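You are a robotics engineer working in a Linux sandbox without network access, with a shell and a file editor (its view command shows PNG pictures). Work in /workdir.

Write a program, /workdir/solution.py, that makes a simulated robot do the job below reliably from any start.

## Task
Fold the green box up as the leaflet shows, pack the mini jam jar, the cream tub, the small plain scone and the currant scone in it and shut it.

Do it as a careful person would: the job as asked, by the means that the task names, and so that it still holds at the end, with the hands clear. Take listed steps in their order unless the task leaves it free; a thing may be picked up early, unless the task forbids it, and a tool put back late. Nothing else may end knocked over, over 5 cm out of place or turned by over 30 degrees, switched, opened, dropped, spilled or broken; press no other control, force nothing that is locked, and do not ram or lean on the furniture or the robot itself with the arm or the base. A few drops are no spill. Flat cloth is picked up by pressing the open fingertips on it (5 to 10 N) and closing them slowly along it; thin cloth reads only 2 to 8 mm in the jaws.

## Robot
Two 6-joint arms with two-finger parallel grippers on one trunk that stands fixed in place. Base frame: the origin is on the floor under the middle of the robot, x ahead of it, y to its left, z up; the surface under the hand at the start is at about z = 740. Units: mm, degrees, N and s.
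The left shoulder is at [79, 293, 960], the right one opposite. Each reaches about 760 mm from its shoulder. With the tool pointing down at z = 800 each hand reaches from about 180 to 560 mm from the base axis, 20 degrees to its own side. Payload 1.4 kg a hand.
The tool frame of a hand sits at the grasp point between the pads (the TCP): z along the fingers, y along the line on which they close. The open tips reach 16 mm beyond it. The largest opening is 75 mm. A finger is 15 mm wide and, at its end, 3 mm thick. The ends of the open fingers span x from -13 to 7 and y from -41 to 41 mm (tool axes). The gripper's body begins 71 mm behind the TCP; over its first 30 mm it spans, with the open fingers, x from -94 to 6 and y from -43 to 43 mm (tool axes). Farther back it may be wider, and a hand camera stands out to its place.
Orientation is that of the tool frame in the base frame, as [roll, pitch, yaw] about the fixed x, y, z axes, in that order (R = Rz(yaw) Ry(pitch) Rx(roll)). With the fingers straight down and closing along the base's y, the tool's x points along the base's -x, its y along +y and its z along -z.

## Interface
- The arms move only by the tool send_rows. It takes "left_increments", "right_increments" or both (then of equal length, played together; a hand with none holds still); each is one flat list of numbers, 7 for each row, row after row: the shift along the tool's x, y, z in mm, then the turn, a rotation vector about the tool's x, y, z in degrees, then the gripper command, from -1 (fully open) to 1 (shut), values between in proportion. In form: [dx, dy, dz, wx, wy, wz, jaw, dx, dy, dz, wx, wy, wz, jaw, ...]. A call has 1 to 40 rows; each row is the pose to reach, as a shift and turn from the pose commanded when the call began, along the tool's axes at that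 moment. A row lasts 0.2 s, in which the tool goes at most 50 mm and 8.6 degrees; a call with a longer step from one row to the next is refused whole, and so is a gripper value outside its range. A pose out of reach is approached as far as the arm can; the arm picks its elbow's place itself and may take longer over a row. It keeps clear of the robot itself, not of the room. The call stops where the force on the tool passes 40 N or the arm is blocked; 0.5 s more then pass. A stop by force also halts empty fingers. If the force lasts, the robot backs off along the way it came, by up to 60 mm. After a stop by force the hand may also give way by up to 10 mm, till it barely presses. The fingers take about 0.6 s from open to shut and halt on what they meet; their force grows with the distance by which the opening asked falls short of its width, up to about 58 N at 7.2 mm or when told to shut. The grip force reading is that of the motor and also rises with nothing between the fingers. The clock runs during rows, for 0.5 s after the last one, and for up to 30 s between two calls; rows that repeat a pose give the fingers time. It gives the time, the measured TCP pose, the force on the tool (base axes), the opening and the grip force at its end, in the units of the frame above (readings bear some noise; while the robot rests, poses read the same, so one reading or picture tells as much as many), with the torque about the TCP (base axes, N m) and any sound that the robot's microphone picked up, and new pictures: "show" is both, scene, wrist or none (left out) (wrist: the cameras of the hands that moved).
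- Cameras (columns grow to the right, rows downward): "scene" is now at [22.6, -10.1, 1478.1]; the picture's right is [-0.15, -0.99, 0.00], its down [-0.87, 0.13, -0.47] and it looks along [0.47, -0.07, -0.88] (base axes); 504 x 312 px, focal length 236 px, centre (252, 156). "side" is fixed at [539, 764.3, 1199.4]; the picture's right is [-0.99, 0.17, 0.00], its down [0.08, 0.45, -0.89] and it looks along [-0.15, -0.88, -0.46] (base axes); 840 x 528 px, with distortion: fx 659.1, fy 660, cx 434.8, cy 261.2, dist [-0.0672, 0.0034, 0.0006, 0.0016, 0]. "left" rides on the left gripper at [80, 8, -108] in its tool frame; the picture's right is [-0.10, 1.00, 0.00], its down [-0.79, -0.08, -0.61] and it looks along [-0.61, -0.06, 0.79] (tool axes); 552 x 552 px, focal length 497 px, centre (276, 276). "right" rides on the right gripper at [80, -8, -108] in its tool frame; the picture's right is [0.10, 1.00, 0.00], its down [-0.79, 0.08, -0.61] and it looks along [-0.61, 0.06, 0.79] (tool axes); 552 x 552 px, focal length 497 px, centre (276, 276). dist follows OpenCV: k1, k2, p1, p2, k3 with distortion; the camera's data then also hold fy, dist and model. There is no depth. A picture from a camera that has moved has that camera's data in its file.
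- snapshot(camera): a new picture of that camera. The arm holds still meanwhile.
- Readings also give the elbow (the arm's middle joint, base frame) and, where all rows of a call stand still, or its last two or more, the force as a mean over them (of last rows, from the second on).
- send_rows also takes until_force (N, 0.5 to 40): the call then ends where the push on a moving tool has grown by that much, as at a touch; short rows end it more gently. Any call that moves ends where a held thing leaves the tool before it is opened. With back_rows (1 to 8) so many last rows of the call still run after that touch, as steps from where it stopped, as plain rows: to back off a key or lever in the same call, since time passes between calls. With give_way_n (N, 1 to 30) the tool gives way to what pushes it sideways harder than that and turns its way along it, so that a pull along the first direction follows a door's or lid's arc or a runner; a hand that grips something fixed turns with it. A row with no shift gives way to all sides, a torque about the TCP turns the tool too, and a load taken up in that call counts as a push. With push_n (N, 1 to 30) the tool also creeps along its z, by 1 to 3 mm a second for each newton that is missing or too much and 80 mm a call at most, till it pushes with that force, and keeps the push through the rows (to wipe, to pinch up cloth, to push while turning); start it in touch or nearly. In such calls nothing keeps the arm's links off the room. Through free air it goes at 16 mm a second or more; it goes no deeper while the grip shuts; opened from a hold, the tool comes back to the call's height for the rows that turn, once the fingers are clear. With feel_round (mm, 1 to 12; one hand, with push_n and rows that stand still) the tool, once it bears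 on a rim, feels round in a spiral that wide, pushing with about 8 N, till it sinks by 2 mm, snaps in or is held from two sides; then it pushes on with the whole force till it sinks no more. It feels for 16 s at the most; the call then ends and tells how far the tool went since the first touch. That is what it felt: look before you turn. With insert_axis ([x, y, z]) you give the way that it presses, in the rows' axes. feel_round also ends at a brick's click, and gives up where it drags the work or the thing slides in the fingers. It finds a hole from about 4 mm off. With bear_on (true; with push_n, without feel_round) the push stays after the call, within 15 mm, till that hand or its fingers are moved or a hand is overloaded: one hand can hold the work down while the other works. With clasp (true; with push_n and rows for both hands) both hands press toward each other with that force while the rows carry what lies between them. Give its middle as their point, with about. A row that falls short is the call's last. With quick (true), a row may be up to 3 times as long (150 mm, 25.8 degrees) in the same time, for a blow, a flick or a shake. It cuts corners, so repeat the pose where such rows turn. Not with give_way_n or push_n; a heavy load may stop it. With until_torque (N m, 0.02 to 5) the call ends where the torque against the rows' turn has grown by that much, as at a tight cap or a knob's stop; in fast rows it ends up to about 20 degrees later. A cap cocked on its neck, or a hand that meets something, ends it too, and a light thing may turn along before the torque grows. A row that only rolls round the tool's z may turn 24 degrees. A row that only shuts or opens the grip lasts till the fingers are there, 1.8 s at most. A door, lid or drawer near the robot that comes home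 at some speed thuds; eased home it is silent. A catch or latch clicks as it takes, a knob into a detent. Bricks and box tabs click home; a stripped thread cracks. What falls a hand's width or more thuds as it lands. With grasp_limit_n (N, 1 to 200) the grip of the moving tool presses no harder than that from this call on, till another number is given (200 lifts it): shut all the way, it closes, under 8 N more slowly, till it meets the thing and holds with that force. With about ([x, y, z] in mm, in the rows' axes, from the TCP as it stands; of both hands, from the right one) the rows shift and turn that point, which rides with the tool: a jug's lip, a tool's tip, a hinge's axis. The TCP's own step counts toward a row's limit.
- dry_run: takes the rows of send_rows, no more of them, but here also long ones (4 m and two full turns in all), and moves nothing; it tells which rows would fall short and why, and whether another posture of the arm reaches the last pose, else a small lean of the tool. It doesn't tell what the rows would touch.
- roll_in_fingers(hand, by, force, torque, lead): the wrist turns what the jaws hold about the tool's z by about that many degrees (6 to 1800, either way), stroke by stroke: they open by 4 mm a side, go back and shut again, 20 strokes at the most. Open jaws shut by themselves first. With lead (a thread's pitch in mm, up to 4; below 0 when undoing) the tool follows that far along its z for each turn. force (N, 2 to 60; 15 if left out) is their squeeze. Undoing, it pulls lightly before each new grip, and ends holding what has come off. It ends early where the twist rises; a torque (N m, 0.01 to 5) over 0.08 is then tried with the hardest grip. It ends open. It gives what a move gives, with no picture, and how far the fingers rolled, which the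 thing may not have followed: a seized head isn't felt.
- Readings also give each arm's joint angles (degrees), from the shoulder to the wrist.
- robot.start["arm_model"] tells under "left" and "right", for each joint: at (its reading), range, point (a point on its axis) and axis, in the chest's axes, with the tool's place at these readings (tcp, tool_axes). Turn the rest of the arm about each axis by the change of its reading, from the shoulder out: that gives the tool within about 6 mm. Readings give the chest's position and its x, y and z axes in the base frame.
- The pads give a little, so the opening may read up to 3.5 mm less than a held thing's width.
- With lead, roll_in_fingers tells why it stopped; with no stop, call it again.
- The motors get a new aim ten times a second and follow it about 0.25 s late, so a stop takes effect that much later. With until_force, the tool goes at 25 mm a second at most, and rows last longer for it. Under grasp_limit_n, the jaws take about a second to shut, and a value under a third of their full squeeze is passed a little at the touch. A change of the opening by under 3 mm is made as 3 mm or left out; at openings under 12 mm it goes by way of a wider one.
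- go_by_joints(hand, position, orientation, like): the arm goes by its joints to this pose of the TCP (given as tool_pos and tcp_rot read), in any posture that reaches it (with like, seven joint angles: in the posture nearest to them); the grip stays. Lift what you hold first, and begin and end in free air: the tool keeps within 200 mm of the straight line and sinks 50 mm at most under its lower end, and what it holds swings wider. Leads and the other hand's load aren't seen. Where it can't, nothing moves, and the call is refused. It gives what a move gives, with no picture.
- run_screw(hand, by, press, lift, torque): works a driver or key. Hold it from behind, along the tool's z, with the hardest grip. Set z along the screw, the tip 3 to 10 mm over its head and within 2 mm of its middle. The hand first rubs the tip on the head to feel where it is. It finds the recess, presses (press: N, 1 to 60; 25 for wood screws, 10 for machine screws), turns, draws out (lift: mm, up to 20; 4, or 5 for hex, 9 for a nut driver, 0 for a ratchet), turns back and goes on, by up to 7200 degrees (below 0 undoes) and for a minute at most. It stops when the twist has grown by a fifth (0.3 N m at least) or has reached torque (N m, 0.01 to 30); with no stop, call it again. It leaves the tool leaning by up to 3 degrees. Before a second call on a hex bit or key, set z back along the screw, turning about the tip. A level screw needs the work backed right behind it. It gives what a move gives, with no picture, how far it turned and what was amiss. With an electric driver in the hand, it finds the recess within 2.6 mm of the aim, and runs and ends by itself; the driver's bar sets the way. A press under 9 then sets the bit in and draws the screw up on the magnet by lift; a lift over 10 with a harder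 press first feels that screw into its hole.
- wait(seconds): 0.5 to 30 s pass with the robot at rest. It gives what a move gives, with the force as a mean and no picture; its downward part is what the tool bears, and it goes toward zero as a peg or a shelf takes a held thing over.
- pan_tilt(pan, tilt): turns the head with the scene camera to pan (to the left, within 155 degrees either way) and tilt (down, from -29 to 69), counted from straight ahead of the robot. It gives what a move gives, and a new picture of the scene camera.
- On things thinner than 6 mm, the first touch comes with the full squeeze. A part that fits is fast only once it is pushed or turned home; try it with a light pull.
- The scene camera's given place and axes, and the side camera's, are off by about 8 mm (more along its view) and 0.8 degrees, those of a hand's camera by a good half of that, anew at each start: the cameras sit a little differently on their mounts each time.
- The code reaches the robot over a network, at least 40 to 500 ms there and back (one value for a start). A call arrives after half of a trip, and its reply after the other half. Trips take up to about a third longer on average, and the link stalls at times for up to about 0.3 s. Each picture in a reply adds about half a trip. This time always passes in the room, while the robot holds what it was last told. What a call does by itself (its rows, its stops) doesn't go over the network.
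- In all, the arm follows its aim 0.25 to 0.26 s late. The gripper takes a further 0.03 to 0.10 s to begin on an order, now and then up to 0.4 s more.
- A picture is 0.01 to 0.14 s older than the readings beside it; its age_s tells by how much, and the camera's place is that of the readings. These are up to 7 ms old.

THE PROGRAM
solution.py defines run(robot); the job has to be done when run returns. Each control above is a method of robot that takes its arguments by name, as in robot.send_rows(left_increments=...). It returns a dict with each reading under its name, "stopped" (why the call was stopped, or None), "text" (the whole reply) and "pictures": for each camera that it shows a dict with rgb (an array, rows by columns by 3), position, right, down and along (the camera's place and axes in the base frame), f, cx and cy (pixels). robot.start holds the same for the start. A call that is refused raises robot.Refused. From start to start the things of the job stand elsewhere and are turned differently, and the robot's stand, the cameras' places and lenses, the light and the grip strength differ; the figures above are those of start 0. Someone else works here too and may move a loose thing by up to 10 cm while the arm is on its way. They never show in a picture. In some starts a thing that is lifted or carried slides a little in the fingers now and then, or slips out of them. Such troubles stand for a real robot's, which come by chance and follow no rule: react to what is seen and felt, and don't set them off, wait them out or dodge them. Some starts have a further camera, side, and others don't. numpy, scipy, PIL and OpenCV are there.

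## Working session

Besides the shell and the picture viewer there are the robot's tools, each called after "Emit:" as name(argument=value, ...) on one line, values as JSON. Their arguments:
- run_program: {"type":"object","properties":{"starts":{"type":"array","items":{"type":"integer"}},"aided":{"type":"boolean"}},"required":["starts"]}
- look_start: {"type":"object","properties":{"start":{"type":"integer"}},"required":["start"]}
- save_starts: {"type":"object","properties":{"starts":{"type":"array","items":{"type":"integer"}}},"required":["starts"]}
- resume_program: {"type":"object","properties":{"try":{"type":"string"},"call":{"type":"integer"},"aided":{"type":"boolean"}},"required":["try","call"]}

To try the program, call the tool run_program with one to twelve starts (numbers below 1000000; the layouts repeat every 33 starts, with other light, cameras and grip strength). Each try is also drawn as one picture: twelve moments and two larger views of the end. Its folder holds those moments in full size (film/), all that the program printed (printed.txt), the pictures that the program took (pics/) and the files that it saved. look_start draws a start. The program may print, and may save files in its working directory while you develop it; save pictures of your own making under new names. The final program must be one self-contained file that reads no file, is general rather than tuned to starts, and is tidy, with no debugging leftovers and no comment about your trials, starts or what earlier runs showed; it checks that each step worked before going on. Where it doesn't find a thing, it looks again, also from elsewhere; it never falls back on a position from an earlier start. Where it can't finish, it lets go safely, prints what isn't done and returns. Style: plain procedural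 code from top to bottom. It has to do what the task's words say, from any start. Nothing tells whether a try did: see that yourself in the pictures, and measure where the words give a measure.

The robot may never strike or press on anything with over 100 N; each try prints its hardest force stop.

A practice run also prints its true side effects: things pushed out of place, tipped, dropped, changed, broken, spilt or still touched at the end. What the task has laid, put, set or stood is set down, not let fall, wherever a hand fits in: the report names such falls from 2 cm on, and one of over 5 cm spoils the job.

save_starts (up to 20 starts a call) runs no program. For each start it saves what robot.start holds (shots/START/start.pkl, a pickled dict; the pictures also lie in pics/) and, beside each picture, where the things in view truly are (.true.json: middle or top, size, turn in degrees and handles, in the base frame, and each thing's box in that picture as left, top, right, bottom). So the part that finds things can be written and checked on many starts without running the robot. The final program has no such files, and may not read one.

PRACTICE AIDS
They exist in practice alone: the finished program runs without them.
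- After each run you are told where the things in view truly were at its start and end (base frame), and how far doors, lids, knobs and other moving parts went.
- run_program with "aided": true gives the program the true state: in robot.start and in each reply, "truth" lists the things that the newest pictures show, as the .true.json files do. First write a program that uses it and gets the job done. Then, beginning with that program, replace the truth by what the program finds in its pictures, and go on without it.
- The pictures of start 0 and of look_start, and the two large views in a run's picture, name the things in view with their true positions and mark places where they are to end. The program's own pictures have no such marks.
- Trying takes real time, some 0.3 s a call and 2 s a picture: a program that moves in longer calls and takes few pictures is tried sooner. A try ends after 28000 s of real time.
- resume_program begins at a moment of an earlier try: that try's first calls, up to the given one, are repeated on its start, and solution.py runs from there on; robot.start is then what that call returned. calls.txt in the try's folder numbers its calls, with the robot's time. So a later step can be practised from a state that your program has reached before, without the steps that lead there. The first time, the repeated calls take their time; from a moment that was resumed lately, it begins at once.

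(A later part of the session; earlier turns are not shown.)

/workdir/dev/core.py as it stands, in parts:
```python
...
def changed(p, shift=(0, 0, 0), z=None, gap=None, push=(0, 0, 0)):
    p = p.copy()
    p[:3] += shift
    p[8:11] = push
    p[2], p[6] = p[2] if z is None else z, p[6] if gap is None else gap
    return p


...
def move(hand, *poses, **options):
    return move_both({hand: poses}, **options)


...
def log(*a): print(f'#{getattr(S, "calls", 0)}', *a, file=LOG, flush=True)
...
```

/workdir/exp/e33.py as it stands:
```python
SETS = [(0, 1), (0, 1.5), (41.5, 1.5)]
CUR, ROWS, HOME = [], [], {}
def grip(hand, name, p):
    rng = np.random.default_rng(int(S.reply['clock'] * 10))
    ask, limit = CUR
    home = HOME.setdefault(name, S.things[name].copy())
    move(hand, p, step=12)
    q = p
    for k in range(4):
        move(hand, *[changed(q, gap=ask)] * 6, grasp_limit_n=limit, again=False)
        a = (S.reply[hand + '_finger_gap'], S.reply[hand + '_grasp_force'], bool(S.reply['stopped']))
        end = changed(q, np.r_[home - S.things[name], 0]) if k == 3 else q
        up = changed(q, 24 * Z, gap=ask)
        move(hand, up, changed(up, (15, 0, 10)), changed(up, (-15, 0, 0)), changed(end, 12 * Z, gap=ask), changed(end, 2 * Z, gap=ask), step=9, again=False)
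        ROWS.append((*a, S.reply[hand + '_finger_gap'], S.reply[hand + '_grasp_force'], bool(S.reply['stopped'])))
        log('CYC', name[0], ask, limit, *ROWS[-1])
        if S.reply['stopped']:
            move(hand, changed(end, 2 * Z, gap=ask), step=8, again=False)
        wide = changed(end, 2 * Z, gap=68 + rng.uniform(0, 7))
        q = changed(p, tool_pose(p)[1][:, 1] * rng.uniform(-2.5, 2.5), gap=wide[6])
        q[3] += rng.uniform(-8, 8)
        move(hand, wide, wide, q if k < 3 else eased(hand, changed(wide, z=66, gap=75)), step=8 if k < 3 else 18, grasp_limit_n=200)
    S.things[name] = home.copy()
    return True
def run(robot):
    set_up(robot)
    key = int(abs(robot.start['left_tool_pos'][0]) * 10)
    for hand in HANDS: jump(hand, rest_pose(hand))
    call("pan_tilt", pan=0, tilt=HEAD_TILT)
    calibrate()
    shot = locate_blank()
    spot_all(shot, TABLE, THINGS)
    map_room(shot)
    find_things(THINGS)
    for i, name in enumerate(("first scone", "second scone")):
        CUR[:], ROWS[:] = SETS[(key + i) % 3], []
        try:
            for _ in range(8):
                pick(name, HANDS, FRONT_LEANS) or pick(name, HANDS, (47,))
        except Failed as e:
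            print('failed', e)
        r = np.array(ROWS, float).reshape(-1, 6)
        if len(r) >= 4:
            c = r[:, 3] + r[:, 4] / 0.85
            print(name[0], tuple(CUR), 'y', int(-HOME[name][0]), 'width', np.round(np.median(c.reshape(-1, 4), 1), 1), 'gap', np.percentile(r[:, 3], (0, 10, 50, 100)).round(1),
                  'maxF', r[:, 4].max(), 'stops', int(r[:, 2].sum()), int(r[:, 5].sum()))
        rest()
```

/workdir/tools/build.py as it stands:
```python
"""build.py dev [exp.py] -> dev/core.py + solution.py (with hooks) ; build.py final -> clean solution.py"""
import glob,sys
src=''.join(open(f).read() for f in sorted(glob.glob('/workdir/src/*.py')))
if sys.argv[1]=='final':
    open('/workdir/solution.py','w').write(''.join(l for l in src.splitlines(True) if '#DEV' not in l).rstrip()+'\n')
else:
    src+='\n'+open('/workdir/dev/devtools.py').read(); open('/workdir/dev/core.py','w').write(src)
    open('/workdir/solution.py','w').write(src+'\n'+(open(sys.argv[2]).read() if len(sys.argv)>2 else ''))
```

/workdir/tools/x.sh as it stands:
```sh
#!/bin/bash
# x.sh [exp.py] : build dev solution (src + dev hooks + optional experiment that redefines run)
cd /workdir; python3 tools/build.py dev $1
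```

Emit:
run_program(starts=[3027,3034,2243,2249,3024,3025,3028,3029,3031,3033], aided=true)

```text
start 3027: the program ran to its end; ended at 782 s after 334 calls; force stops 0; side effects: none; picture: runs/156_start3027/film.png
truly, at the start (base frame, mm): green box middle [396.0, -3.0, 741.0], turned -83.0 degrees; mini jam jar middle [533.0, -450.0, 761.0], turned -31.0 degrees; green box inside top [400.0, -3.0, 743.0], turned -83.0 degrees; cream tub middle [476.0, -316.0, 757.0], turned -110.0 degrees; small plain scone middle [584.0, 181.0, 760.0], turned 50.0 degrees; currant scone middle [527.0, 287.0, 758.0], turned -121.0 degrees; green box left front ear middle [288.0, 112.0, 741.0], turned to -0.0 degrees (shut 90.0, open 0.0); green box right front ear middle [319.0, -141.0, 741.0], turned to -0.0 degrees (shut 90.0, open 0.0); green box left outer wall middle [380.0, 132.0, 741.0], turned to -0.0 degrees (shut 90.0, open 0.0); green box left wall top middle [375.0, 168.0, 741.0], turned to 0.0 degrees (shut 90.0, open 0.0); green box left inner wall middle [371.0, 204.0, 741.0], turned to 0.0 degrees (shut 90.0, open 0.0); green box right outer wall middle [413.0, -139.0, 741.0], turned to -0.0 degrees (shut 90.0, open 0.0); green box front wall middle [302.0, -15.0, 741.0], turned to 0.0 degrees (shut 90.0, open 0.0); green box right wall top middle [417.0, -175.0, 741.0], turned to 0.0 degrees (shut 90.0, open 0.0); green box right inner wall middle [421.0, -211.0, 741.0], turned to 0.0 degrees (shut 90.0, open 0.0); green box left back ear middle [473.0, 134.0, 741.0], turned to 0.0 degrees (shut 90.0, open 0.0)
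truly, at the end (base frame, mm): green box middle [395.0, -7.0, 741.0], turned -84.0 degrees; mini jam jar middle [533.0, -450.0, 761.0], turned -31.0 degrees; green box inside top [399.0, -6.0, 743.0], turned -84.0 degrees; cream tub middle [476.0, -316.0, 757.0], turned -110.0 degrees; small plain scone middle [586.0, 183.0, 760.0], turned 62.0 degrees; currant scone middle [525.0, 289.0, 758.0], turned -103.0 degrees; striped candy cane middle [349.0, 384.0, 786.0], turned -90.0 degrees; gingerbread fence middle [349.0, 468.0, 770.0], turned -90.0 degrees; pointed fir biscuit middle [399.0, 422.0, 791.0], turned -90.0 degrees; red door biscuit middle [349.0, 551.0, 777.0], turned -90.0 degrees; flat-topped fir biscuit middle [399.0, 518.0, 785.0], turned -90.0 degrees; gingerbread chimney middle [449.0, 387.0, 784.0], turned -90.0 degrees; gingerbread side wall middle [449.0, 501.0, 784.0], turned -90.0 degrees; gingerbread roof panel middle [499.0, 470.0, 798.0], turned -90.0 degrees; slotted biscuit stand middle [449.0, 470.0, 751.0], turned -90.0 degrees; doorway gable middle [549.0, 470.0, 815.0], turned -90.0 degrees
truly, parts that move: green box left front ear turns from 90 (shut) to 0 (open) degrees: -0 at the start, -0 to -0 on the way, -0 at the end; green box right front ear turns from 90 (shut) to 0 (open) degrees: -0 at the start, -0 to -0 on the way, -0 at the end; green box left outer wall turns from 90 (shut) to 0 (open) degrees: -0 at the start, -0 to -0 on the way, 0 at the end; green box left wall top turns from 90 (shut) to 0 (open) degrees: 0 at the start, 0 to 0 on the way, -0 at the end; green box left inner wall turns from 90 (shut) to 0 (open) degrees: 0 at the start, 0 to 0 on the way, -0 at the end; green box right outer wall turns from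 90 (shut) to 0 (open) degrees: -0 at the start, -0 to -0 on the way, -0 at the end; green box front wall turns from 90 (shut) to 0 (open) degrees: 0 at the start, 0 to 0 on the way, 0 at the end; green box right wall top turns from 90 (shut) to 0 (open) degrees: 0 at the start, 0 to 0 on the way, 0 at the end
f (0, 1.5) y 188 width [46.3 45.8 46.2 46.  46.4 45.4 45.8 45.4] gap [39.8 40.9 42.8 45.9] maxF 5.7 stops 0 0
s (41.5, 1.5) y 294 width [44.6 46.2 46.3 46.4 45.8 46.2 46.  45.3] gap [40.1 41.6 43.6 45.9] maxF 5.3 stops 6 1

start 3034: the program ran to its end; ended at 779 s after 320 calls; force stops 0; side effects: none; picture: runs/156_start3034/film.png
truly, at the start (base frame, mm): green box middle [346.0, 54.0, 741.0], turned -60.0 degrees; mini jam jar middle [538.0, -256.0, 761.0], turned -79.0 degrees; green box inside top [350.0, 56.0, 743.0], turned -60.0 degrees; cream tub middle [445.0, -400.0, 757.0], turned 22.0 degrees; small plain scone middle [571.0, 214.0, 761.0], turned 112.0 degrees; currant scone middle [382.0, 332.0, 758.0], turned 131.0 degrees; green box left back ear middle [364.0, 211.0, 741.0], turned to 0.0 degrees (shut 90.0, open 0.0); green box left outer wall middle [279.0, 173.0, 741.0], turned to 0.0 degrees (shut 90.0, open 0.0); green box left wall top middle [261.0, 204.0, 741.0], turned to 0.0 degrees (shut 90.0, open 0.0); green box left inner wall middle [243.0, 235.0, 741.0], turned to 0.0 degrees (shut 90.0, open 0.0); green box left lid wing middle [452.0, 249.0, 741.0], turned to 0.0 degrees (shut 90.0, open 0.0); green box back wall middle [428.0, 101.0, 742.0], turned to 0.0 degrees (shut 90.0, open 0.0); green box right front ear middle [328.0, -103.0, 741.0], turned to -0.0 degrees (shut 90.0, open 0.0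); green box left front ear middle [202.0, 119.0, 741.0], turned to -0.0 degrees (shut 90.0, open 0.0); green box lid middle [509.0, 147.0, 741.0], turned to -0.0 degrees (shut 90.0, open 0.0); green box right wall top middle [432.0, -96.0, 741.0], turned to -0.0 degrees (shut 90.0, open 0.0)
truly, at the end (base frame, mm): green box middle [346.0, 54.0, 742.0], turned -60.0 degrees; mini jam jar middle [538.0, -256.0, 761.0], turned -79.0 degrees; green box inside top [350.0, 56.0, 743.0], turned -60.0 degrees; cream tub middle [445.0, -400.0, 757.0], turned 22.0 degrees; small plain scone middle [575.0, 216.0, 761.0], turned 153.0 degrees; currant scone middle [379.0, 331.0, 758.0], turned 129.0 degrees; striped candy cane middle [349.0, 434.0, 786.0], turned -90.0 degrees; pointed fir biscuit middle [399.0, 472.0, 791.0], turned -90.0 degrees; gingerbread fence middle [349.0, 518.0, 770.0], turned -90.0 degrees; gingerbread chimney middle [449.0, 437.0, 784.0], turned -90.0 degrees; flat-topped fir biscuit middle [399.0, 568.0, 785.0], turned -90.0 degrees; red door biscuit middle [349.0, 601.0, 777.0], turned -90.0 degrees; gingerbread side wall middle [449.0, 551.0, 784.0], turned -90.0 degrees; gingerbread roof panel middle [499.0, 520.0, 798.0], turned -90.0 degrees; green box left inner wall middle [243.0, 235.0, 742.0], turned to -0.0 degrees (shut 90.0, open 0.0); slotted biscuit stand middle [449.0, 520.0, 751.0], turned -90.0 degrees
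truly, parts that move: green box left back ear turns from 90 (shut) to 0 (open) degrees: 0 at the start, 0 to 0 on the way, 0 at the end; green box left outer wall turns from 90 (shut) to 0 (open) degrees: 0 at the start, 0 to 0 on the way, 0 at the end; green box left wall top turns from 90 (shut) to 0 (open) degrees: 0 at the start, 0 to 0 on the way, 0 at the end; green box left inner wall turns from 90 (shut) to 0 (open) degrees: 0 at the start, 0 to 0 on the way, -0 at the end; green box left lid wing turns from 90 (shut) to 0 (open) degrees: 0 at the start, 0 to 0 on the way, 0 at the end; green box back wall turns from 90 (shut) to 0 (open) degrees: 0 at the start, 0 to 0 on the way, -0 at the end; green box right front ear turns from 90 (shut) to 0 (open) degrees: -0 at the start, -0 to -0 on the way, -0 at the end; green box left front ear turns from 90 (shut) to 0 (open) degrees: -0 at the start, -0 to -0 on the way, -0 at the end
f (41.5, 1.5) y 333 width [45.4 45.7 46.2 45.6 46.3 45.6 45.  45.6] gap [40.7 41.  43.3 45.6] maxF 4.5 stops 5 2
s (0, 1) y 215 width [46.7 46.  14.2 46.2 45.2 45.6 46.9 46.1] gap [ 0.  29.  43.7 46.4] maxF 11.4 stops 0 2

start 2243: the program ran to its end; ended at 844 s after 324 calls; force stops 0; side effects: tea plain broken; picture: runs/156_start2243/film.png
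truly, at the start (base frame, mm): green box middle [301.0, -2.0, 741.0], turned -52.0 degrees; mini jam jar middle [311.0, -241.0, 761.0], turned 64.0 degrees; green box inside top [304.0, 0.0, 743.0], turned -52.0 degrees; cream tub middle [502.0, -240.0, 757.0], turned 9.0 degrees; small plain scone middle [474.0, 366.0, 758.0], turned -26.0 degrees; currant scone middle [373.0, 301.0, 758.0], turned -18.0 degrees; green box right front ear middle [307.0, -160.0, 741.0], turned to -0.0 degrees (shut 90.0, open 0.0); green box right outer wall middle [385.0, -109.0, 741.0], turned to 0.0 degrees (shut 90.0, open 0.0); green box right wall top middle [408.0, -138.0, 741.0], turned to 0.0 degrees (shut 90.0, open 0.0); green box front wall middle [227.0, -61.0, 741.0], turned to 0.0 degrees (shut 90.0, open 0.0); green box right inner wall middle [430.0, -166.0, 741.0], turned to 0.0 degrees (shut 90.0, open 0.0); green box left back ear middle [294.0, 155.0, 741.0], turned to 0.0 degrees (shut 90.0, open 0.0); green box right back ear middle [453.0, -44.0, 741.0], turned to 0.0 degrees (shut 90.0, open 0.0); green box left outer wall middle [216.0, 105.0, 741.0], turned to 0.0 degrees (shut 90.0, open 0.0); green box left lid wing middle [376.0, 206.0, 741.0], turned to 0.0 degrees (shut 90.0, open 0.0); green box back wall middle [375.0, 56.0, 741.0], turned to -0.0 degrees (shut 90.0, open 0.0)
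truly, at the end (base frame, mm): green box middle [301.0, -2.0, 741.0], turned -52.0 degrees; mini jam jar middle [311.0, -241.0, 761.0], turned 64.0 degrees; green box inside top [304.0, 0.0, 743.0], turned -52.0 degrees; cream tub middle [502.0, -240.0, 757.0], turned 9.0 degrees; small plain scone middle [468.0, 366.0, 758.0], turned -27.0 degrees; currant scone middle [369.0, 301.0, 758.0], turned -12.0 degrees; striped candy cane middle [299.0, 484.0, 786.0], turned -90.0 degrees; pointed fir biscuit middle [349.0, 522.0, 791.0], turned -90.0 degrees; gingerbread chimney middle [399.0, 487.0, 784.0], turned -90.0 degrees; gingerbread fence middle [299.0, 568.0, 770.0], turned -90.0 degrees; flat-topped fir biscuit middle [349.0, 618.0, 785.0], turned -90.0 degrees; gingerbread roof panel middle [449.0, 570.0, 798.0], turned -90.0 degrees; gingerbread side wall middle [399.0, 601.0, 784.0], turned -90.0 degrees; slotted biscuit stand middle [399.0, 570.0, 751.0], turned -90.0 degrees; red door biscuit middle [299.0, 651.0, 777.0], turned -90.0 degrees; doorway gable middle [499.0, 570.0, 815.0], turned -90.0 degrees
truly, parts that move: green box right front ear turns from 90 (shut) to 0 (open) degrees: -0 at the start, -0 to -0 on the way, -0 at the end; green box right outer wall turns from 90 (shut) to 0 (open) degrees: 0 at the start, 0 to 0 on the way, 0 at the end; green box right wall top turns from 90 (shut) to 0 (open) degrees: 0 at the start, 0 to 0 on the way, 0 at the end; green box front wall turns from 90 (shut) to 0 (open) degrees: 0 at the start, 0 to 0 on the way, 0 at the end; green box right inner wall turns from 90 (shut) to 0 (open) degrees: 0 at the start, 0 to 0 on the way, 0 at the end; green box left back ear turns from 90 (shut) to 0 (open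) degrees: 0 at the start, 0 to 0 on the way, 0 at the end; green box right back ear turns from 90 (shut) to 0 (open) degrees: 0 at the start, 0 to 0 on the way, 0 at the end; green box left outer wall turns from 90 (shut) to 0 (open) degrees: 0 at the start, 0 to 0 on the way, 0 at the end
f (0, 1.5) y 293 width [45.5 45.8 45.2 45.7 45.1 45.3 45.4 45.3] gap [39.8 40.7 41.4 45.1] maxF 4.9 stops 0 0
s (41.5, 1.5) y 360 width [45.1 46.4 45.6 45.9 45.9 45.3 45.8 45.4] gap [40.7 41.4 43.3 45.2] maxF 4.1 stops 6 3

start 2249: the program ran to its end; ended at 782 s after 336 calls; force stops 0; side effects: tea plain broken; picture: runs/156_start2249/film.png
truly, at the start (base frame, mm): green box middle [424.0, -45.0, 741.0], turned -93.0 degrees; mini jam jar middle [596.0, -234.0, 761.0], turned 9.0 degrees; green box inside top [428.0, -45.0, 743.0], turned -93.0 degrees; cream tub middle [608.0, -349.0, 757.0], turned -147.0 degrees; small plain scone middle [475.0, 287.0, 758.0], turned -122.0 degrees; currant scone middle [633.0, 294.0, 758.0], turned 71.0 degrees; green box left front ear middle [338.0, 87.0, 741.0], turned to -0.0 degrees (shut 90.0, open 0.0); green box left outer wall middle [432.0, 91.0, 741.0], turned to 0.0 degrees (shut 90.0, open 0.0); green box left wall top middle [434.0, 127.0, 741.0], turned to 0.0 degrees (shut 90.0, open 0.0); green box left inner wall middle [436.0, 163.0, 741.0], turned to 0.0 degrees (shut 90.0, open 0.0); green box front wall middle [330.0, -40.0, 741.0], turned to 0.0 degrees (shut 90.0, open 0.0); green box left back ear middle [525.0, 77.0, 741.0], turned to 0.0 degrees (shut 90.0, open 0.0); striped candy cane middle [399.0, 384.0, 786.0], turned -90.0 degrees; green box back wall middle [519.0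, -51.0, 741.0], turned to -0.0 degrees (shut 90.0, open 0.0); green box right inner wall middle [413.0, -254.0, 741.0], turned to 0.0 degrees (shut 90.0, open 0.0); green box right front ear middle [324.0, -167.0, 741.0], turned to -0.0 degrees (shut 90.0, open 0.0)
truly, at the end (base frame, mm): green box middle [424.0, -45.0, 741.0], turned -93.0 degrees; mini jam jar middle [596.0, -234.0, 761.0], turned 9.0 degrees; green box inside top [428.0, -45.0, 743.0], turned -93.0 degrees; cream tub middle [608.0, -349.0, 757.0], turned -147.0 degrees; small plain scone middle [463.0, 290.0, 758.0], turned -137.0 degrees; currant scone middle [632.0, 295.0, 758.0], turned 76.0 degrees; striped candy cane middle [399.0, 384.0, 786.0], turned -90.0 degrees; gingerbread fence middle [399.0, 468.0, 770.0], turned -90.0 degrees; pointed fir biscuit middle [449.0, 422.0, 791.0], turned -90.0 degrees; red door biscuit middle [399.0, 551.0, 777.0], turned -90.0 degrees; flat-topped fir biscuit middle [449.0, 518.0, 785.0], turned -90.0 degrees; gingerbread chimney middle [499.0, 387.0, 784.0], turned -90.0 degrees; gingerbread side wall middle [499.0, 501.0, 784.0], turned -90.0 degrees; green box right inner wall middle [413.0, -254.0, 741.0], turned to 0.0 degrees (shut 90.0, open 0.0); slotted biscuit stand middle [499.0, 471.0, 751.0], turned -90.0 degrees; gingerbread roof panel middle [549.0, 471.0, 798.0], turned -90.0 degrees
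truly, parts that move: green box left front ear turns from 90 (shut) to 0 (open) degrees: -0 at the start, -0 to -0 on the way, -0 at the end; green box left outer wall turns from 90 (shut) to 0 (open) degrees: 0 at the start, 0 to 0 on the way, 0 at the end; green box left wall top turns from 90 (shut) to 0 (open) degrees: 0 at the start, 0 to 0 on the way, 0 at the end; green box left inner wall turns from 90 (shut) to 0 (open) degrees: 0 at the start, 0 to 0 on the way, 0 at the end; green box front wall turns from 90 (shut) to 0 (open) degrees: 0 at the start, 0 to 0 on the way, 0 at the end; green box left back ear turns from 90 (shut) to 0 (open) degrees: 0 at the start, 0 to 0 on the way, 0 at the end; green box back wall turns from 90 (shut) to 0 (open) degrees: -0 at the start, -0 to -0 on the way, -0 at the end; green box right inner wall turns from 90 (shut) to 0 (open) degrees: 0 at the start, 0 to 0 on the way, 0 at the end
f (41.5, 1.5) y 292 width [41.3 42.4 42.7 42.5 42.2 42.4 42.4 42.4] gap [33.3 40.3 41.2 42.2] maxF 10.0 stops 25 2
s (0, 1) y 298 width [46.3 46.5 45.9 45.9 45.8 45.9 45.8 46. ] gap [39.9 41.9 43.8 46.5] maxF 4.6 stops 0 0

start 3024: the program ran to its end; ended at 763 s after 315 calls; force stops 0; side effects: tea fruit broken; picture: runs/156_start3024/film.png
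truly, at the start (base frame, mm): green box middle [354.0, -98.0, 741.0], turned -66.0 degrees; mini jam jar middle [296.0, -387.0, 761.0], turned 178.0 degrees; green box inside top [358.0, -96.0, 743.0], turned -66.0 degrees; cream tub middle [484.0, -531.0, 757.0], turned -179.0 degrees; small plain scone middle [545.0, 112.0, 758.0], turned -65.0 degrees; currant scone middle [364.0, 230.0, 758.0], turned 9.0 degrees; green box left outer wall middle [298.0, 27.0, 741.0], turned to 0.0 degrees (shut 90.0, open 0.0); green box left wall top middle [284.0, 60.0, 741.0], turned to 0.0 degrees (shut 90.0, open 0.0); green box right front ear middle [321.0, -252.0, 741.0], turned to -0.0 degrees (shut 90.0, open 0.0); green box left front ear middle [217.0, -19.0, 741.0], turned to -0.0 degrees (shut 90.0, open 0.0); green box left inner wall middle [269.0, 93.0, 741.0], turned to 0.0 degrees (shut 90.0, open 0.0); green box left back ear middle [387.0, 57.0, 741.0], turned to 0.0 degrees (shut 90.0, open 0.0); green box right wall top middle [425.0, -256.0, 741.0], turned to 0.0 degrees (shut 90.0, open 0.0); green box right outer wall middle [410.0, -222.0, 741.0], turned to 0.0 degrees (shut 90.0, open 0.0); green box right inner wall middle [439.0, -288.0, 741.0], turned to 0.0 degrees (shut 90.0, open 0.0); green box front wall middle [268.0, -136.0, 741.0], turned to 0.0 degrees (shut 90.0, open 0.0)
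truly, at the end (base frame, mm): green box middle [350.0, -112.0, 741.0], turned -73.0 degrees; mini jam jar middle [296.0, -387.0, 761.0], turned 178.0 degrees; green box inside top [354.0, -111.0, 743.0], turned -73.0 degrees; cream tub middle [484.0, -531.0, 757.0], turned -179.0 degrees; small plain scone middle [560.0, 143.0, 757.0], turned -27.0 degrees; currant scone middle [364.0, 227.0, 758.0], turned 14.0 degrees; striped candy cane middle [299.0, 334.0, 786.0], turned -90.0 degrees; gingerbread fence middle [299.0, 418.0, 770.0], turned -90.0 degrees; pointed fir biscuit middle [349.0, 372.0, 791.0], turned -90.0 degrees; flat-topped fir biscuit middle [349.0, 468.0, 785.0], turned -90.0 degrees; red door biscuit middle [299.0, 501.0, 777.0], turned -90.0 degrees; gingerbread side wall middle [399.0, 451.0, 784.0], turned -90.0 degrees; gingerbread chimney middle [399.0, 337.0, 784.0], turned -90.0 degrees; gingerbread roof panel middle [449.0, 420.0, 798.0], turned -90.0 degrees; slotted biscuit stand middle [399.0, 420.0, 751.0], turned -90.0 degrees; doorway gable middle [499.0, 420.0, 815.0], turned -90.0 degrees
truly, parts that move: green box left outer wall turns from 90 (shut) to 0 (open) degrees: 0 at the start, 0 to 0 on the way, 0 at the end; green box left wall top turns from 90 (shut) to 0 (open) degrees: 0 at the start, 0 to 0 on the way, -0 at the end; green box right front ear turns from 90 (shut) to 0 (open) degrees: -0 at the start, -0 to -0 on the way, -0 at the end; green box left front ear turns from 90 (shut) to 0 (open) degrees: -0 at the start, -0 to -0 on the way, -0 at the end; green box left inner wall turns from 90 (shut) to 0 (open) degrees: 0 at the start, 0 to 0 on the way, -0 at the end; green box left back ear turns from 90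 (shut) to 0 (open) degrees: 0 at the start, 0 to 0 on the way, 0 at the end; green box right wall top turns from 90 (shut) to 0 (open) degrees: 0 at the start, 0 to 0 on the way, 0 at the end; green box right outer wall turns from 90 (shut) to 0 (open) degrees: 0 at the start, 0 to 0 on the way, 0 at the end
f (41.5, 1.5) y 236 width [46.2 46.7 46.  46.2 45.6 45.5 46.  42.6] gap [39.9 41.  43.3 46.1] maxF 4.8 stops 9 1
s (0, 1) y 121 width [46.7 47.  45.7 46.4 46.6 11.8 46.7 21.1] gap [ 0.   0.  44.2 46.8] maxF 44.0 stops 0 2

start 3025: the program ran to its end; ended at 793 s after 309 calls; force stops 0; side effects: tea fruit broken; picture: runs/156_start3025/film.png
truly, at the start (base frame, mm): green box middle [401.0, 99.0, 741.0], turned -122.0 degrees; mini jam jar middle [558.0, -284.0, 761.0], turned 166.0 degrees; green box inside top [405.0, 97.0, 743.0], turned -122.0 degrees; cream tub middle [392.0, -247.0, 757.0], turned 117.0 degrees; small plain scone middle [406.0, 359.0, 758.0], turned -127.0 degrees; currant scone middle [661.0, 426.0, 758.0], turned 3.0 degrees; green box right inner wall middle [291.0, -78.0, 741.0], turned to 0.0 degrees (shut 90.0, open 0.0); green box right wall top middle [310.0, -48.0, 741.0], turned to 0.0 degrees (shut 90.0, open 0.0); green box front wall middle [321.0, 149.0, 741.0], turned to 0.0 degrees (shut 90.0, open 0.0); green box right outer wall middle [329.0, -17.0, 741.0], turned to 0.0 degrees (shut 90.0, open 0.0); green box right front ear middle [255.0, 40.0, 741.0], turned to -0.0 degrees (shut 90.0, open 0.0); green box left front ear middle [389.0, 257.0, 741.0], turned to -0.0 degrees (shut 90.0, open 0.0); green box right back ear middle [413.0, -58.0, 741.0], turned to 0.0 degrees (shut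 90.0, open 0.0); green box left outer wall middle [473.0, 215.0, 741.0], turned to 0.0 degrees (shut 90.0, open 0.0); green box left wall top middle [493.0, 246.0, 741.0], turned to 0.0 degrees (shut 90.0, open 0.0); green box back wall middle [482.0, 49.0, 741.0], turned to -0.0 degrees (shut 90.0, open 0.0)
truly, at the end (base frame, mm): green box middle [401.0, 99.0, 741.0], turned -122.0 degrees; mini jam jar middle [558.0, -284.0, 761.0], turned 166.0 degrees; green box inside top [405.0, 97.0, 743.0], turned -122.0 degrees; cream tub middle [392.0, -247.0, 757.0], turned 117.0 degrees; small plain scone middle [404.0, 359.0, 758.0], turned -128.0 degrees; currant scone middle [649.0, 422.0, 758.0], turned -5.0 degrees; striped candy cane middle [399.0, 484.0, 786.0], turned -90.0 degrees; pointed fir biscuit middle [449.0, 522.0, 791.0], turned -90.0 degrees; gingerbread fence middle [399.0, 568.0, 770.0], turned -90.0 degrees; gingerbread chimney middle [499.0, 487.0, 784.0], turned -90.0 degrees; green box left front ear middle [389.0, 257.0, 741.0], turned to -0.0 degrees (shut 90.0, open 0.0); flat-topped fir biscuit middle [449.0, 618.0, 785.0], turned -90.0 degrees; red door biscuit middle [399.0, 651.0, 777.0], turned -90.0 degrees; gingerbread side wall middle [499.0, 601.0, 784.0], turned -90.0 degrees; slotted biscuit stand middle [499.0, 570.0, 751.0], turned -90.0 degrees; gingerbread roof panel middle [549.0, 570.0, 798.0], turned -90.0 degrees
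truly, parts that move: green box right inner wall turns from 90 (shut) to 0 (open) degrees: 0 at the start, 0 to 0 on the way, 0 at the end; green box right wall top turns from 90 (shut) to 0 (open) degrees: 0 at the start, 0 to 0 on the way, 0 at the end; green box front wall turns from 90 (shut) to 0 (open) degrees: 0 at the start, 0 to 0 on the way, 0 at the end; green box right outer wall turns from 90 (shut) to 0 (open) degrees: 0 at the start, 0 to 0 on the way, 0 at the end; green box right front ear turns from 90 (shut) to 0 (open) degrees: -0 at the start, -0 to -0 on the way, -0 at the end; green box left front ear turns from 90 (shut) to 0 (open) degrees: -0 at the start, -0 to -0 on the way, -0 at the end; green box right back ear turns from 90 (shut) to 0 (open) degrees: 0 at the start, 0 to 0 on the way, 0 at the end; green box left outer wall turns from 90 (shut) to 0 (open) degrees: 0 at the start, 0 to 0 on the way, 0 at the end
f (41.5, 1.5) y 427 width [45.8 44.9 45.6 44.6 45.2 44.6 45.5 44.7] gap [40.3 40.6 42.2 45. ] maxF 4.2 stops 11 2
s (0, 1) y 360 width [46.1 46.8 46.2 46.7 46.2 46.9 45.1 46.7] gap [40.9 42.5 44.  46.5] maxF 3.5 stops 0 0

start 3028: the program ran to its end; ended at 795 s after 324 calls; force stops 0; side effects: tea plain broken; picture: runs/156_start3028/film.png
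truly, at the start (base frame, mm): green box middle [390.0, 30.0, 741.0], turned -89.0 degrees; mini jam jar middle [422.0, -294.0, 761.0], turned -10.0 degrees; green box inside top [394.0, 30.0, 743.0], turned -89.0 degrees; cream tub middle [518.0, -263.0, 757.0], turned -53.0 degrees; small plain scone middle [592.0, 225.0, 758.0], turned 76.0 degrees; currant scone middle [330.0, 327.0, 758.0], turned 57.0 degrees; green box left front ear middle [295.0, 156.0, 741.0], turned to -0.0 degrees (shut 90.0, open 0.0); green box front wall middle [295.0, 29.0, 741.0], turned to 0.0 degrees (shut 90.0, open 0.0); green box left outer wall middle [388.0, 167.0, 741.0], turned to 0.0 degrees (shut 90.0, open 0.0); green box left wall top middle [388.0, 203.0, 741.0], turned to 0.0 degrees (shut 90.0, open 0.0); green box left inner wall middle [387.0, 239.0, 741.0], turned to 0.0 degrees (shut 90.0, open 0.0); green box right front ear middle [298.0, -98.0, 741.0], turned to -0.0 degrees (shut 90.0, open 0.0); green box left back ear middle [481.0, 159.0, 741.0], turned to 0.0 degrees (shut 90.0, open 0.0); green box back wall middle [484.0, 31.0, 741.0], turned to -0.0 degrees (shut 90.0, open 0.0); green box right outer wall middle [391.0, -106.0, 741.0], turned to 0.0 degrees (shut 90.0, open 0.0); green box right inner wall middle [392.0, -179.0, 741.0], turned to 0.0 degrees (shut 90.0, open 0.0)
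truly, at the end (base frame, mm): green box middle [389.0, 25.0, 741.0], turned -92.0 degrees; mini jam jar middle [422.0, -294.0, 761.0], turned -10.0 degrees; green box inside top [393.0, 25.0, 743.0], turned -92.0 degrees; cream tub middle [518.0, -263.0, 757.0], turned -53.0 degrees; small plain scone middle [594.0, 227.0, 758.0], turned 72.0 degrees; currant scone middle [259.0, 327.0, 758.0], turned 69.0 degrees; striped candy cane middle [349.0, 434.0, 786.0], turned -90.0 degrees; pointed fir biscuit middle [399.0, 472.0, 791.0], turned -90.0 degrees; gingerbread fence middle [349.0, 518.0, 770.0], turned -90.0 degrees; gingerbread chimney middle [449.0, 437.0, 784.0], turned -90.0 degrees; flat-topped fir biscuit middle [399.0, 568.0, 785.0], turned -90.0 degrees; red door biscuit middle [349.0, 601.0, 777.0], turned -90.0 degrees; gingerbread side wall middle [449.0, 551.0, 784.0], turned -90.0 degrees; gingerbread roof panel middle [499.0, 520.0, 798.0], turned -90.0 degrees; slotted biscuit stand middle [449.0, 520.0, 751.0], turned -90.0 degrees; green box left inner wall middle [394.0, 233.0, 742.0], turned to -0.0 degrees (shut 90.0, open 0.0)
truly, parts that move: green box left front ear turns from 90 (shut) to 0 (open) degrees: -0 at the start, -0 to -0 on the way, 0 at the end; green box front wall turns from 90 (shut) to 0 (open) degrees: 0 at the start, 0 to 0 on the way, 0 at the end; green box left outer wall turns from 90 (shut) to 0 (open) degrees: 0 at the start, 0 to 0 on the way, 0 at the end; green box left wall top turns from 90 (shut) to 0 (open) degrees: 0 at the start, 0 to 0 on the way, -0 at the end; green box left inner wall turns from 90 (shut) to 0 (open) degrees: 0 at the start, 0 to 0 on the way, -0 at the end; green box right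 front ear turns from 90 (shut) to 0 (open) degrees: -0 at the start, -0 to -0 on the way, -0 at the end; green box left back ear turns from 90 (shut) to 0 (open) degrees: 0 at the start, 0 to 0 on the way, 0 at the end; green box back wall turns from 90 (shut) to 0 (open) degrees: -0 at the start, -0 to -0 on the way, 0 at the end
f (0, 1.5) y 330 width [45.9 45.8 45.7 46.2 45.7 46.4 45.3 45.7] gap [39.5 40.9 42.8 46.2] maxF 5.6 stops 0 0
s (41.5, 1.5) y 224 width [45.5 46.  45.7 43.3 42.2 42.8 42.6 42.3] gap [39.7 40.5 41.7 45.6] maxF 3.7 stops 17 2

start 3029: the program ran to its end; ended at 768 s after 321 calls; force stops 0; side effects: tea fruit broken; picture: runs/156_start3029/film.png
truly, at the start (base frame, mm): green box middle [457.0, 42.0, 741.0], turned -96.0 degrees; mini jam jar middle [290.0, -259.0, 761.0], turned 164.0 degrees; green box inside top [461.0, 42.0, 743.0], turned -96.0 degrees; cream tub middle [424.0, -299.0, 757.0], turned -113.0 degrees; small plain scone middle [603.0, 259.0, 758.0], turned 43.0 degrees; currant scone middle [299.0, 279.0, 758.0], turned -99.0 degrees; green box right front ear middle [351.0, -75.0, 741.0], turned to -0.0 degrees (shut 90.0, open 0.0); green box left front ear middle [377.0, 179.0, 741.0], turned to -0.0 degrees (shut 90.0, open 0.0); green box front wall middle [363.0, 52.0, 741.0], turned to 0.0 degrees (shut 90.0, open 0.0); green box right wall top middle [439.0, -129.0, 741.0], turned to 0.0 degrees (shut 90.0, open 0.0); green box right inner wall middle [435.0, -165.0, 741.0], turned to 0.0 degrees (shut 90.0, open 0.0); green box right outer wall middle [443.0, -93.0, 741.0], turned to 0.0 degrees (shut 90.0, open 0.0); green box left outer wall middle [471.0, 178.0, 741.0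], turned to 0.0 degrees (shut 90.0, open 0.0); green box left wall top middle [475.0, 214.0, 741.0], turned to 0.0 degrees (shut 90.0, open 0.0); green box left inner wall middle [479.0, 250.0, 741.0], turned to 0.0 degrees (shut 90.0, open 0.0); green box right back ear middle [536.0, -94.0, 741.0], turned to 0.0 degrees (shut 90.0, open 0.0)
truly, at the end (base frame, mm): green box middle [457.0, 42.0, 741.0], turned -96.0 degrees; mini jam jar middle [290.0, -259.0, 761.0], turned 164.0 degrees; green box inside top [461.0, 42.0, 743.0], turned -96.0 degrees; cream tub middle [424.0, -299.0, 757.0], turned -113.0 degrees; small plain scone middle [598.0, 260.0, 758.0], turned 49.0 degrees; currant scone middle [295.0, 285.0, 758.0], turned -95.0 degrees; striped candy cane middle [349.0, 434.0, 786.0], turned -90.0 degrees; pointed fir biscuit middle [399.0, 472.0, 791.0], turned -90.0 degrees; gingerbread fence middle [349.0, 518.0, 770.0], turned -90.0 degrees; gingerbread chimney middle [449.0, 437.0, 784.0], turned -90.0 degrees; flat-topped fir biscuit middle [399.0, 568.0, 785.0], turned -90.0 degrees; red door biscuit middle [349.0, 601.0, 777.0], turned -90.0 degrees; gingerbread side wall middle [449.0, 551.0, 784.0], turned -90.0 degrees; gingerbread roof panel middle [499.0, 520.0, 798.0], turned -90.0 degrees; slotted biscuit stand middle [449.0, 520.0, 751.0], turned -90.0 degrees; doorway gable middle [549.0, 520.0, 815.0], turned -90.0 degrees
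truly, parts that move: green box right front ear turns from 90 (shut) to 0 (open) degrees: -0 at the start, -0 to -0 on the way, -0 at the end; green box left front ear turns from 90 (shut) to 0 (open) degrees: -0 at the start, -0 to -0 on the way, -0 at the end; green box front wall turns from 90 (shut) to 0 (open) degrees: 0 at the start, 0 to 0 on the way, 0 at the end; green box right wall top turns from 90 (shut) to 0 (open) degrees: 0 at the start, 0 to 0 on the way, 0 at the end; green box right inner wall turns from 90 (shut) to 0 (open) degrees: 0 at the start, 0 to 0 on the way, 0 at the end; green box right outer wall turns from 90 (shut) to 0 (open) degrees: 0 at the start, 0 to 0 on the way, 0 at the end; green box left outer wall turns from 90 (shut) to 0 (open) degrees: 0 at the start, 0 to 0 on the way, 0 at the end; green box left wall top turns from 90 (shut) to 0 (open) degrees: 0 at the start, 0 to 0 on the way, 0 at the end
f (0, 1) y 275 width [47.1 41.7 37.2 37.3 36.4 37.5 37.  36.9] gap [29.4 32.7 36.  46.5] maxF 4.3 stops 0 0
s (0, 1.5) y 256 width [45.7 46.  45.7 45.8 45.5 45.5 46.  45.3] gap [38.9 41.2 43.4 45.5] maxF 5.5 stops 0 0

start 3031: the program ran to its end; ended at 899 s after 330 calls; force stops 0; side effects: none; picture: runs/156_start3031/film.png
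truly, at the start (base frame, mm): green box middle [444.0, 16.0, 741.0], turned -100.0 degrees; mini jam jar middle [551.0, -327.0, 761.0], turned -97.0 degrees; green box inside top [448.0, 15.0, 743.0], turned -100.0 degrees; cream tub middle [473.0, -338.0, 757.0], turned 38.0 degrees; small plain scone middle [501.0, 325.0, 758.0], turned -63.0 degrees; currant scone middle [647.0, 267.0, 758.0], turned 115.0 degrees; striped candy cane middle [349.0, 434.0, 786.0], turned -90.0 degrees; gingerbread fence middle [349.0, 518.0, 770.0], turned -90.0 degrees; pointed fir biscuit middle [399.0, 472.0, 791.0], turned -90.0 degrees; red door biscuit middle [349.0, 601.0, 777.0], turned -90.0 degrees; flat-topped fir biscuit middle [399.0, 568.0, 785.0], turned -90.0 degrees; gingerbread chimney middle [449.0, 437.0, 784.0], turned -90.0 degrees; gingerbread side wall middle [449.0, 551.0, 784.0], turned -90.0 degrees; gingerbread roof panel middle [499.0, 520.0, 798.0], turned -90.0 degrees; slotted biscuit stand middle [449.0, 520.0, 751.0], turned -90.0 degrees; doorway gable middle [549.0, 520.0, 815.0], turned -90.0 degrees
truly, at the end (base frame, mm): green box middle [444.0, 16.0, 741.0], turned -100.0 degrees; mini jam jar middle [551.0, -327.0, 761.0], turned -97.0 degrees; green box inside top [448.0, 15.0, 743.0], turned -100.0 degrees; cream tub middle [473.0, -338.0, 757.0], turned 38.0 degrees; small plain scone middle [496.0, 322.0, 758.0], turned -72.0 degrees; currant scone middle [645.0, 265.0, 758.0], turned 123.0 degrees; striped candy cane middle [349.0, 434.0, 786.0], turned -90.0 degrees; pointed fir biscuit middle [399.0, 472.0, 791.0], turned -90.0 degrees; gingerbread fence middle [349.0, 518.0, 770.0], turned -90.0 degrees; gingerbread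 chimney middle [449.0, 437.0, 784.0], turned -90.0 degrees; flat-topped fir biscuit middle [399.0, 568.0, 785.0], turned -90.0 degrees; red door biscuit middle [349.0, 601.0, 777.0], turned -90.0 degrees; gingerbread side wall middle [449.0, 551.0, 784.0], turned -90.0 degrees; gingerbread roof panel middle [499.0, 520.0, 798.0], turned -90.0 degrees; slotted biscuit stand middle [449.0, 520.0, 751.0], turned -90.0 degrees; doorway gable middle [549.0, 520.0, 815.0], turned -90.0 degrees
truly, parts that move: green box front wall turns from 90 (shut) to 0 (open) degrees: 0 at the start, 0 to 0 on the way, 0 at the end; green box right front ear turns from 90 (shut) to 0 (open) degrees: -0 at the start, -0 to -0 on the way, -0 at the end; green box right outer wall turns from 90 (shut) to 0 (open) degrees: 0 at the start, 0 to 0 on the way, 0 at the end; green box back wall turns from 90 (shut) to 0 (open) degrees: -0 at the start, -0 to -0 on the way, -0 at the end; green box left front ear turns from 90 (shut) to 0 (open) degrees: -0 at the start, -0 to -0 on the way, -0 at the end; green box left outer wall turns from 90 (shut) to 0 (open) degrees: 0 at the start, 0 to 0 on the way, 0 at the end; green box right wall top turns from 90 (shut) to 0 (open) degrees: 0 at the start, 0 to 0 on the way, 0 at the end; green box right back ear turns from 90 (shut) to 0 (open) degrees: 0 at the start, 0 to 0 on the way, 0 at the end
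f (41.5, 1.5) y 320 width [46.3 46.3 46.1 45.6 46.2 46.3 46.1 45.4] gap [40.3 41.8 43.3 45.2] maxF 5.3 stops 2 1
s (0, 1) y 261 width [46.2 46.1 45.4 46.1 46.  45.9 46.1 47.2] gap [15.6 40.4 43.9 48.6] maxF 5.0 stops 0 2

start 3033: the program ran to its end; ended at 804 s after 339 calls; force stops 0; side effects: tea plain broken; picture: runs/156_start3033/film.png
truly, at the start (base frame, mm): green box middle [410.0, 76.0, 741.0], turned -123.0 degrees; mini jam jar middle [512.0, -274.0, 761.0], turned 15.0 degrees; green box inside top [413.0, 73.0, 743.0], turned -123.0 degrees; cream tub middle [630.0, -213.0, 757.0], turned -10.0 degrees; small plain scone middle [700.0, 181.0, 758.0], turned -36.0 degrees; currant scone middle [569.0, 355.0, 758.0], turned 56.0 degrees; striped candy cane middle [399.0, 434.0, 786.0], turned -90.0 degrees; gingerbread fence middle [399.0, 518.0, 770.0], turned -90.0 degrees; red door biscuit middle [399.0, 601.0, 777.0], turned -90.0 degrees; green box right inner wall middle [297.0, -100.0, 741.0], turned to 0.0 degrees (shut 90.0, open 0.0); green box right wall top middle [316.0, -70.0, 741.0], turned to 0.0 degrees (shut 90.0, open 0.0); flat-topped fir biscuit middle [449.0, 568.0, 785.0], turned -90.0 degrees; green box right outer wall middle [336.0, -39.0, 741.0], turned to 0.0 degrees (shut 90.0, open 0.0); pointed fir biscuit middle [449.0, 472.0, 791.0], turned -90.0 degrees; green box right back ear middle [419.0, -82.0, 741.0], turned to 0.0 degrees (shut 90.0, open 0.0); gingerbread side wall middle [499.0, 551.0, 784.0], turned -90.0 degrees
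truly, at the end (base frame, mm): green box middle [410.0, 76.0, 741.0], turned -123.0 degrees; mini jam jar middle [512.0, -274.0, 761.0], turned 15.0 degrees; green box inside top [413.0, 73.0, 743.0], turned -123.0 degrees; cream tub middle [630.0, -213.0, 757.0], turned -10.0 degrees; small plain scone middle [688.0, 183.0, 758.0], turned -21.0 degrees; currant scone middle [571.0, 354.0, 758.0], turned 63.0 degrees; striped candy cane middle [399.0, 434.0, 786.0], turned -90.0 degrees; gingerbread fence middle [399.0, 518.0, 770.0], turned -90.0 degrees; pointed fir biscuit middle [449.0, 472.0, 791.0], turned -90.0 degrees; gingerbread chimney middle [499.0, 437.0, 784.0], turned -90.0 degrees; red door biscuit middle [399.0, 601.0, 777.0], turned -90.0 degrees; flat-topped fir biscuit middle [449.0, 568.0, 785.0], turned -90.0 degrees; gingerbread side wall middle [499.0, 551.0, 784.0], turned -90.0 degrees; green box left front ear middle [400.0, 233.0, 741.0], turned to -0.0 degrees (shut 90.0, open 0.0); slotted biscuit stand middle [499.0, 520.0, 751.0], turned -90.0 degrees; gingerbread roof panel middle [549.0, 520.0, 798.0], turned -90.0 degrees
truly, parts that move: green box right inner wall turns from 90 (shut) to 0 (open) degrees: 0 at the start, 0 to 0 on the way, 0 at the end; green box right wall top turns from 90 (shut) to 0 (open) degrees: 0 at the start, 0 to 0 on the way, 0 at the end; green box right outer wall turns from 90 (shut) to 0 (open) degrees: 0 at the start, 0 to 0 on the way, 0 at the end; green box right back ear turns from 90 (shut) to 0 (open) degrees: 0 at the start, 0 to 0 on the way, 0 at the end; green box right front ear turns from 90 (shut) to 0 (open) degrees: -0 at the start, -0 to -0 on the way, -0 at the end; green box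 right lid wing turns from 90 (shut) to 0 (open) degrees: 0 at the start, 0 to 0 on the way, 0 at the end; green box back wall turns from 90 (shut) to 0 (open) degrees: -0 at the start, -0 to -0 on the way, -0 at the end; green box left front ear turns from 90 (shut) to 0 (open) degrees: -0 at the start, -0 to -0 on the way, -0 at the end
f (0, 1) y 181 width [46.1 46.4 45.5 38.7 39.1 38.4 39.2 37.5] gap [24.4 33.7 37.6 46. ] maxF 6.3 stops 0 1
s (0, 1.5) y 356 width [46.  46.1 46.2 45.6 45.6 45.6 47.1 45. ] gap [39.6 41.2 43.1 46.7] maxF 5.2 stops 0 0
```

```bash
cd /workdir; python3 - <<'E'
import glob,numpy as np
R={}
for f in sorted(glob.glob('runs/156_*/log.txt')):
    for l in open(f):
        w=l.split()
        if len(w)>2 and w[1]=='CYC': R.setdefault((w[3],w[4]),{}).setdefault((f[14:18],w[2]),[]).append((float(w[5]),float(w[6]),w[7]=='True',float(w[8]),float(w[9]),w[10]=='True'))
a=np.array([r for v in R[('0','1.5')].values() for r in v],float)
print('close gaps',np.histogram(a[:,0],np.arange(38,48))[0]); print('end gaps  ',np.histogram(a[:,3],np.arange(38,48))[0])
print('later steps',[(r[0],r[1],r[3],r[4]) for r in a.tolist() if abs(r[0]-r[3])>0.5])
print('light',[(r[0],r[1],r[3],r[4]) for r in a.tolist() if r[3]>45.3])
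for k,v in R[('0','1')].items():
    for i,r in enumerate(v):
        if r[3]+r[4]/.85<43:
            print(k,i,[f'{q[0]}/{q[1]}>{q[3]}/{q[4]}'+'!'*q[5] for q in v[max(i-1,0):i+2]]); break
E
sed -n '/^TIPS_UP/,/^GRIPS/p' src/f_carry.py; grep -n 'holds(\|GRIPS\|gap=here(hand)\[6\]' src/*.py
```

```text
close gaps [ 0  3 15 32 25 40 25 16  3]
end gaps   [ 1  4 17 35 25 40 24 11  3]
later steps [(42.7, 2.5, 41.0, 3.6), (42.8, 2.8, 41.0, 3.9), (44.5, 1.3, 40.3, 4.4), (45.7, 1.2, 41.9, 2.7), (45.5, 1.4, 39.8, 5.4), (39.4, 7.0, 40.0, 5.7), (45.5, 0.9, 43.4, 2.2), (47.1, 0.3, 42.2, 2.9), (45.2, 1.1, 39.5, 5.6), (44.2, 2.6, 38.9, 5.5), (45.5, 0.9, 44.9, 1.4)]
light [(45.9, 0.8, 45.9, 0.7), (46.2, 0.9, 46.2, 1.2), (45.5, 1.6, 45.5, 1.1), (45.8, 1.1, 45.8, 0.5), (46.5, 1.9, 46.5, 2.4), (46.7, 1.2, 46.7, 1.1)]
('3024', 's') 20 ['46.0/0.7>46.0/1.1', '47.1/0.6>22.7/0.0!', '32.1/0.5>0.0/30.2']
('3029', 'f') 6 ['45.9/1.5>45.9/1.1', '39.3/6.3>29.4/4.2', '36.0/1.3>36.0/1.0']
('3031', 's') 3 ['46.4/0.1>46.4/0.7', '47.1/0.6>15.6/0.1!', '44.5/1.5>44.5/1.4']
('3033', 'f') 13 ['41.6/3.3>41.6/3.0', '39.8/4.9>32.4/6.0', '34.3/3.0>34.3/3.0']
('3034', 's') 9 ['42.9/1.8>42.9/1.9', '47.1/0.4>14.8/0.1!', '0.0/1.3>0.0/1.1']
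TIPS_UP, LIFTED, STRAY = 12, 40, 130
# For each kind of thing, the opening that the jaws go for and the force that they may use. They close in
# steps of 3 mm and so pass a small force by some newtons, and a scone dents at 7.
GRIPS = {"jar": (0, 20), "tub": (0, 10), "scone": (41.5, 3)}
src/f_carry.py:133:GRIPS = {"jar": (0, 20), "tub": (0, 10), "scone": (41.5, 3)}
src/f_carry.py:255:def holds(hand):
src/f_carry.py:273:        if not holds(hand) or move(hand, *[changed(p, gap=here(hand)[6]) for p in poses],
src/f_carry.py:277:    kept = holds(hand)
src/f_carry.py:287:        gap, force = GRIPS[THINGS[name]]
src/h_shut.py:37:        move(hand, changed(over, gap=here(hand)[6]), changed(beside, z=140), step=25)
```

```bash
cd /workdir && cp -r src src_152 && python3 - <<'E'
s=open('exp/e33.py').read()
s=s.replace("SETS = [(0, 1), (0, 1.5), (41.5, 1.5)]","SETS = [('long', 1.5), ('near', 1.5)]")
s=s.replace("    ask, limit = CUR\n","    mode, limit = CUR; ask = 0\n")
s=s.replace("for k in range(4):","for k in range(5):").replace("if k == 3 else q","if k == 4 else q").replace("if k < 3 else","if k < 4 else")
s=s.replace("        move(hand, *[changed(q, gap=ask)] * 6, grasp_limit_n=limit, again=False)\n",
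"        if mode == 'near': move(hand, changed(q, gap=55))\n        move(hand, *[changed(q, gap=ask)] * (6 if mode == 'near' else 13), grasp_limit_n=limit, again=False)\n")
s=s.replace("log('CYC', name[0], ask, limit","log('CYC', name[0], mode, limit").replace("(key + i) % 3","(key + i) % 2").replace("range(8)","range(7)").replace("c.reshape(-1, 4)","c.reshape(-1, 5)")
s=s.replace("wide = changed(end, 2 * Z, gap=68 + rng.uniform(0, 7))","wide = changed(end, 2 * Z, gap=75)")
open('exp/e34.py','w').write(s)
E
grep -n "mode\|k <\|k ==" exp/e34.py; tools/x.sh exp/e34.py
```

```text
5:    mode, limit = CUR; ask = 0
10:        if mode == 'near': move(hand, changed(q, gap=55))
11:        move(hand, *[changed(q, gap=ask)] * (6 if mode == 'near' else 13), grasp_limit_n=limit, again=False)
13:        end = changed(q, np.r_[home - S.things[name], 0]) if k == 4 else q
17:        log('CYC', name[0], mode, limit, *ROWS[-1])
23:        move(hand, wide, wide, q if k < 4 else eased(hand, changed(wide, z=66, gap=75)), step=8 if k < 4 else 18, grasp_limit_n=200)
```

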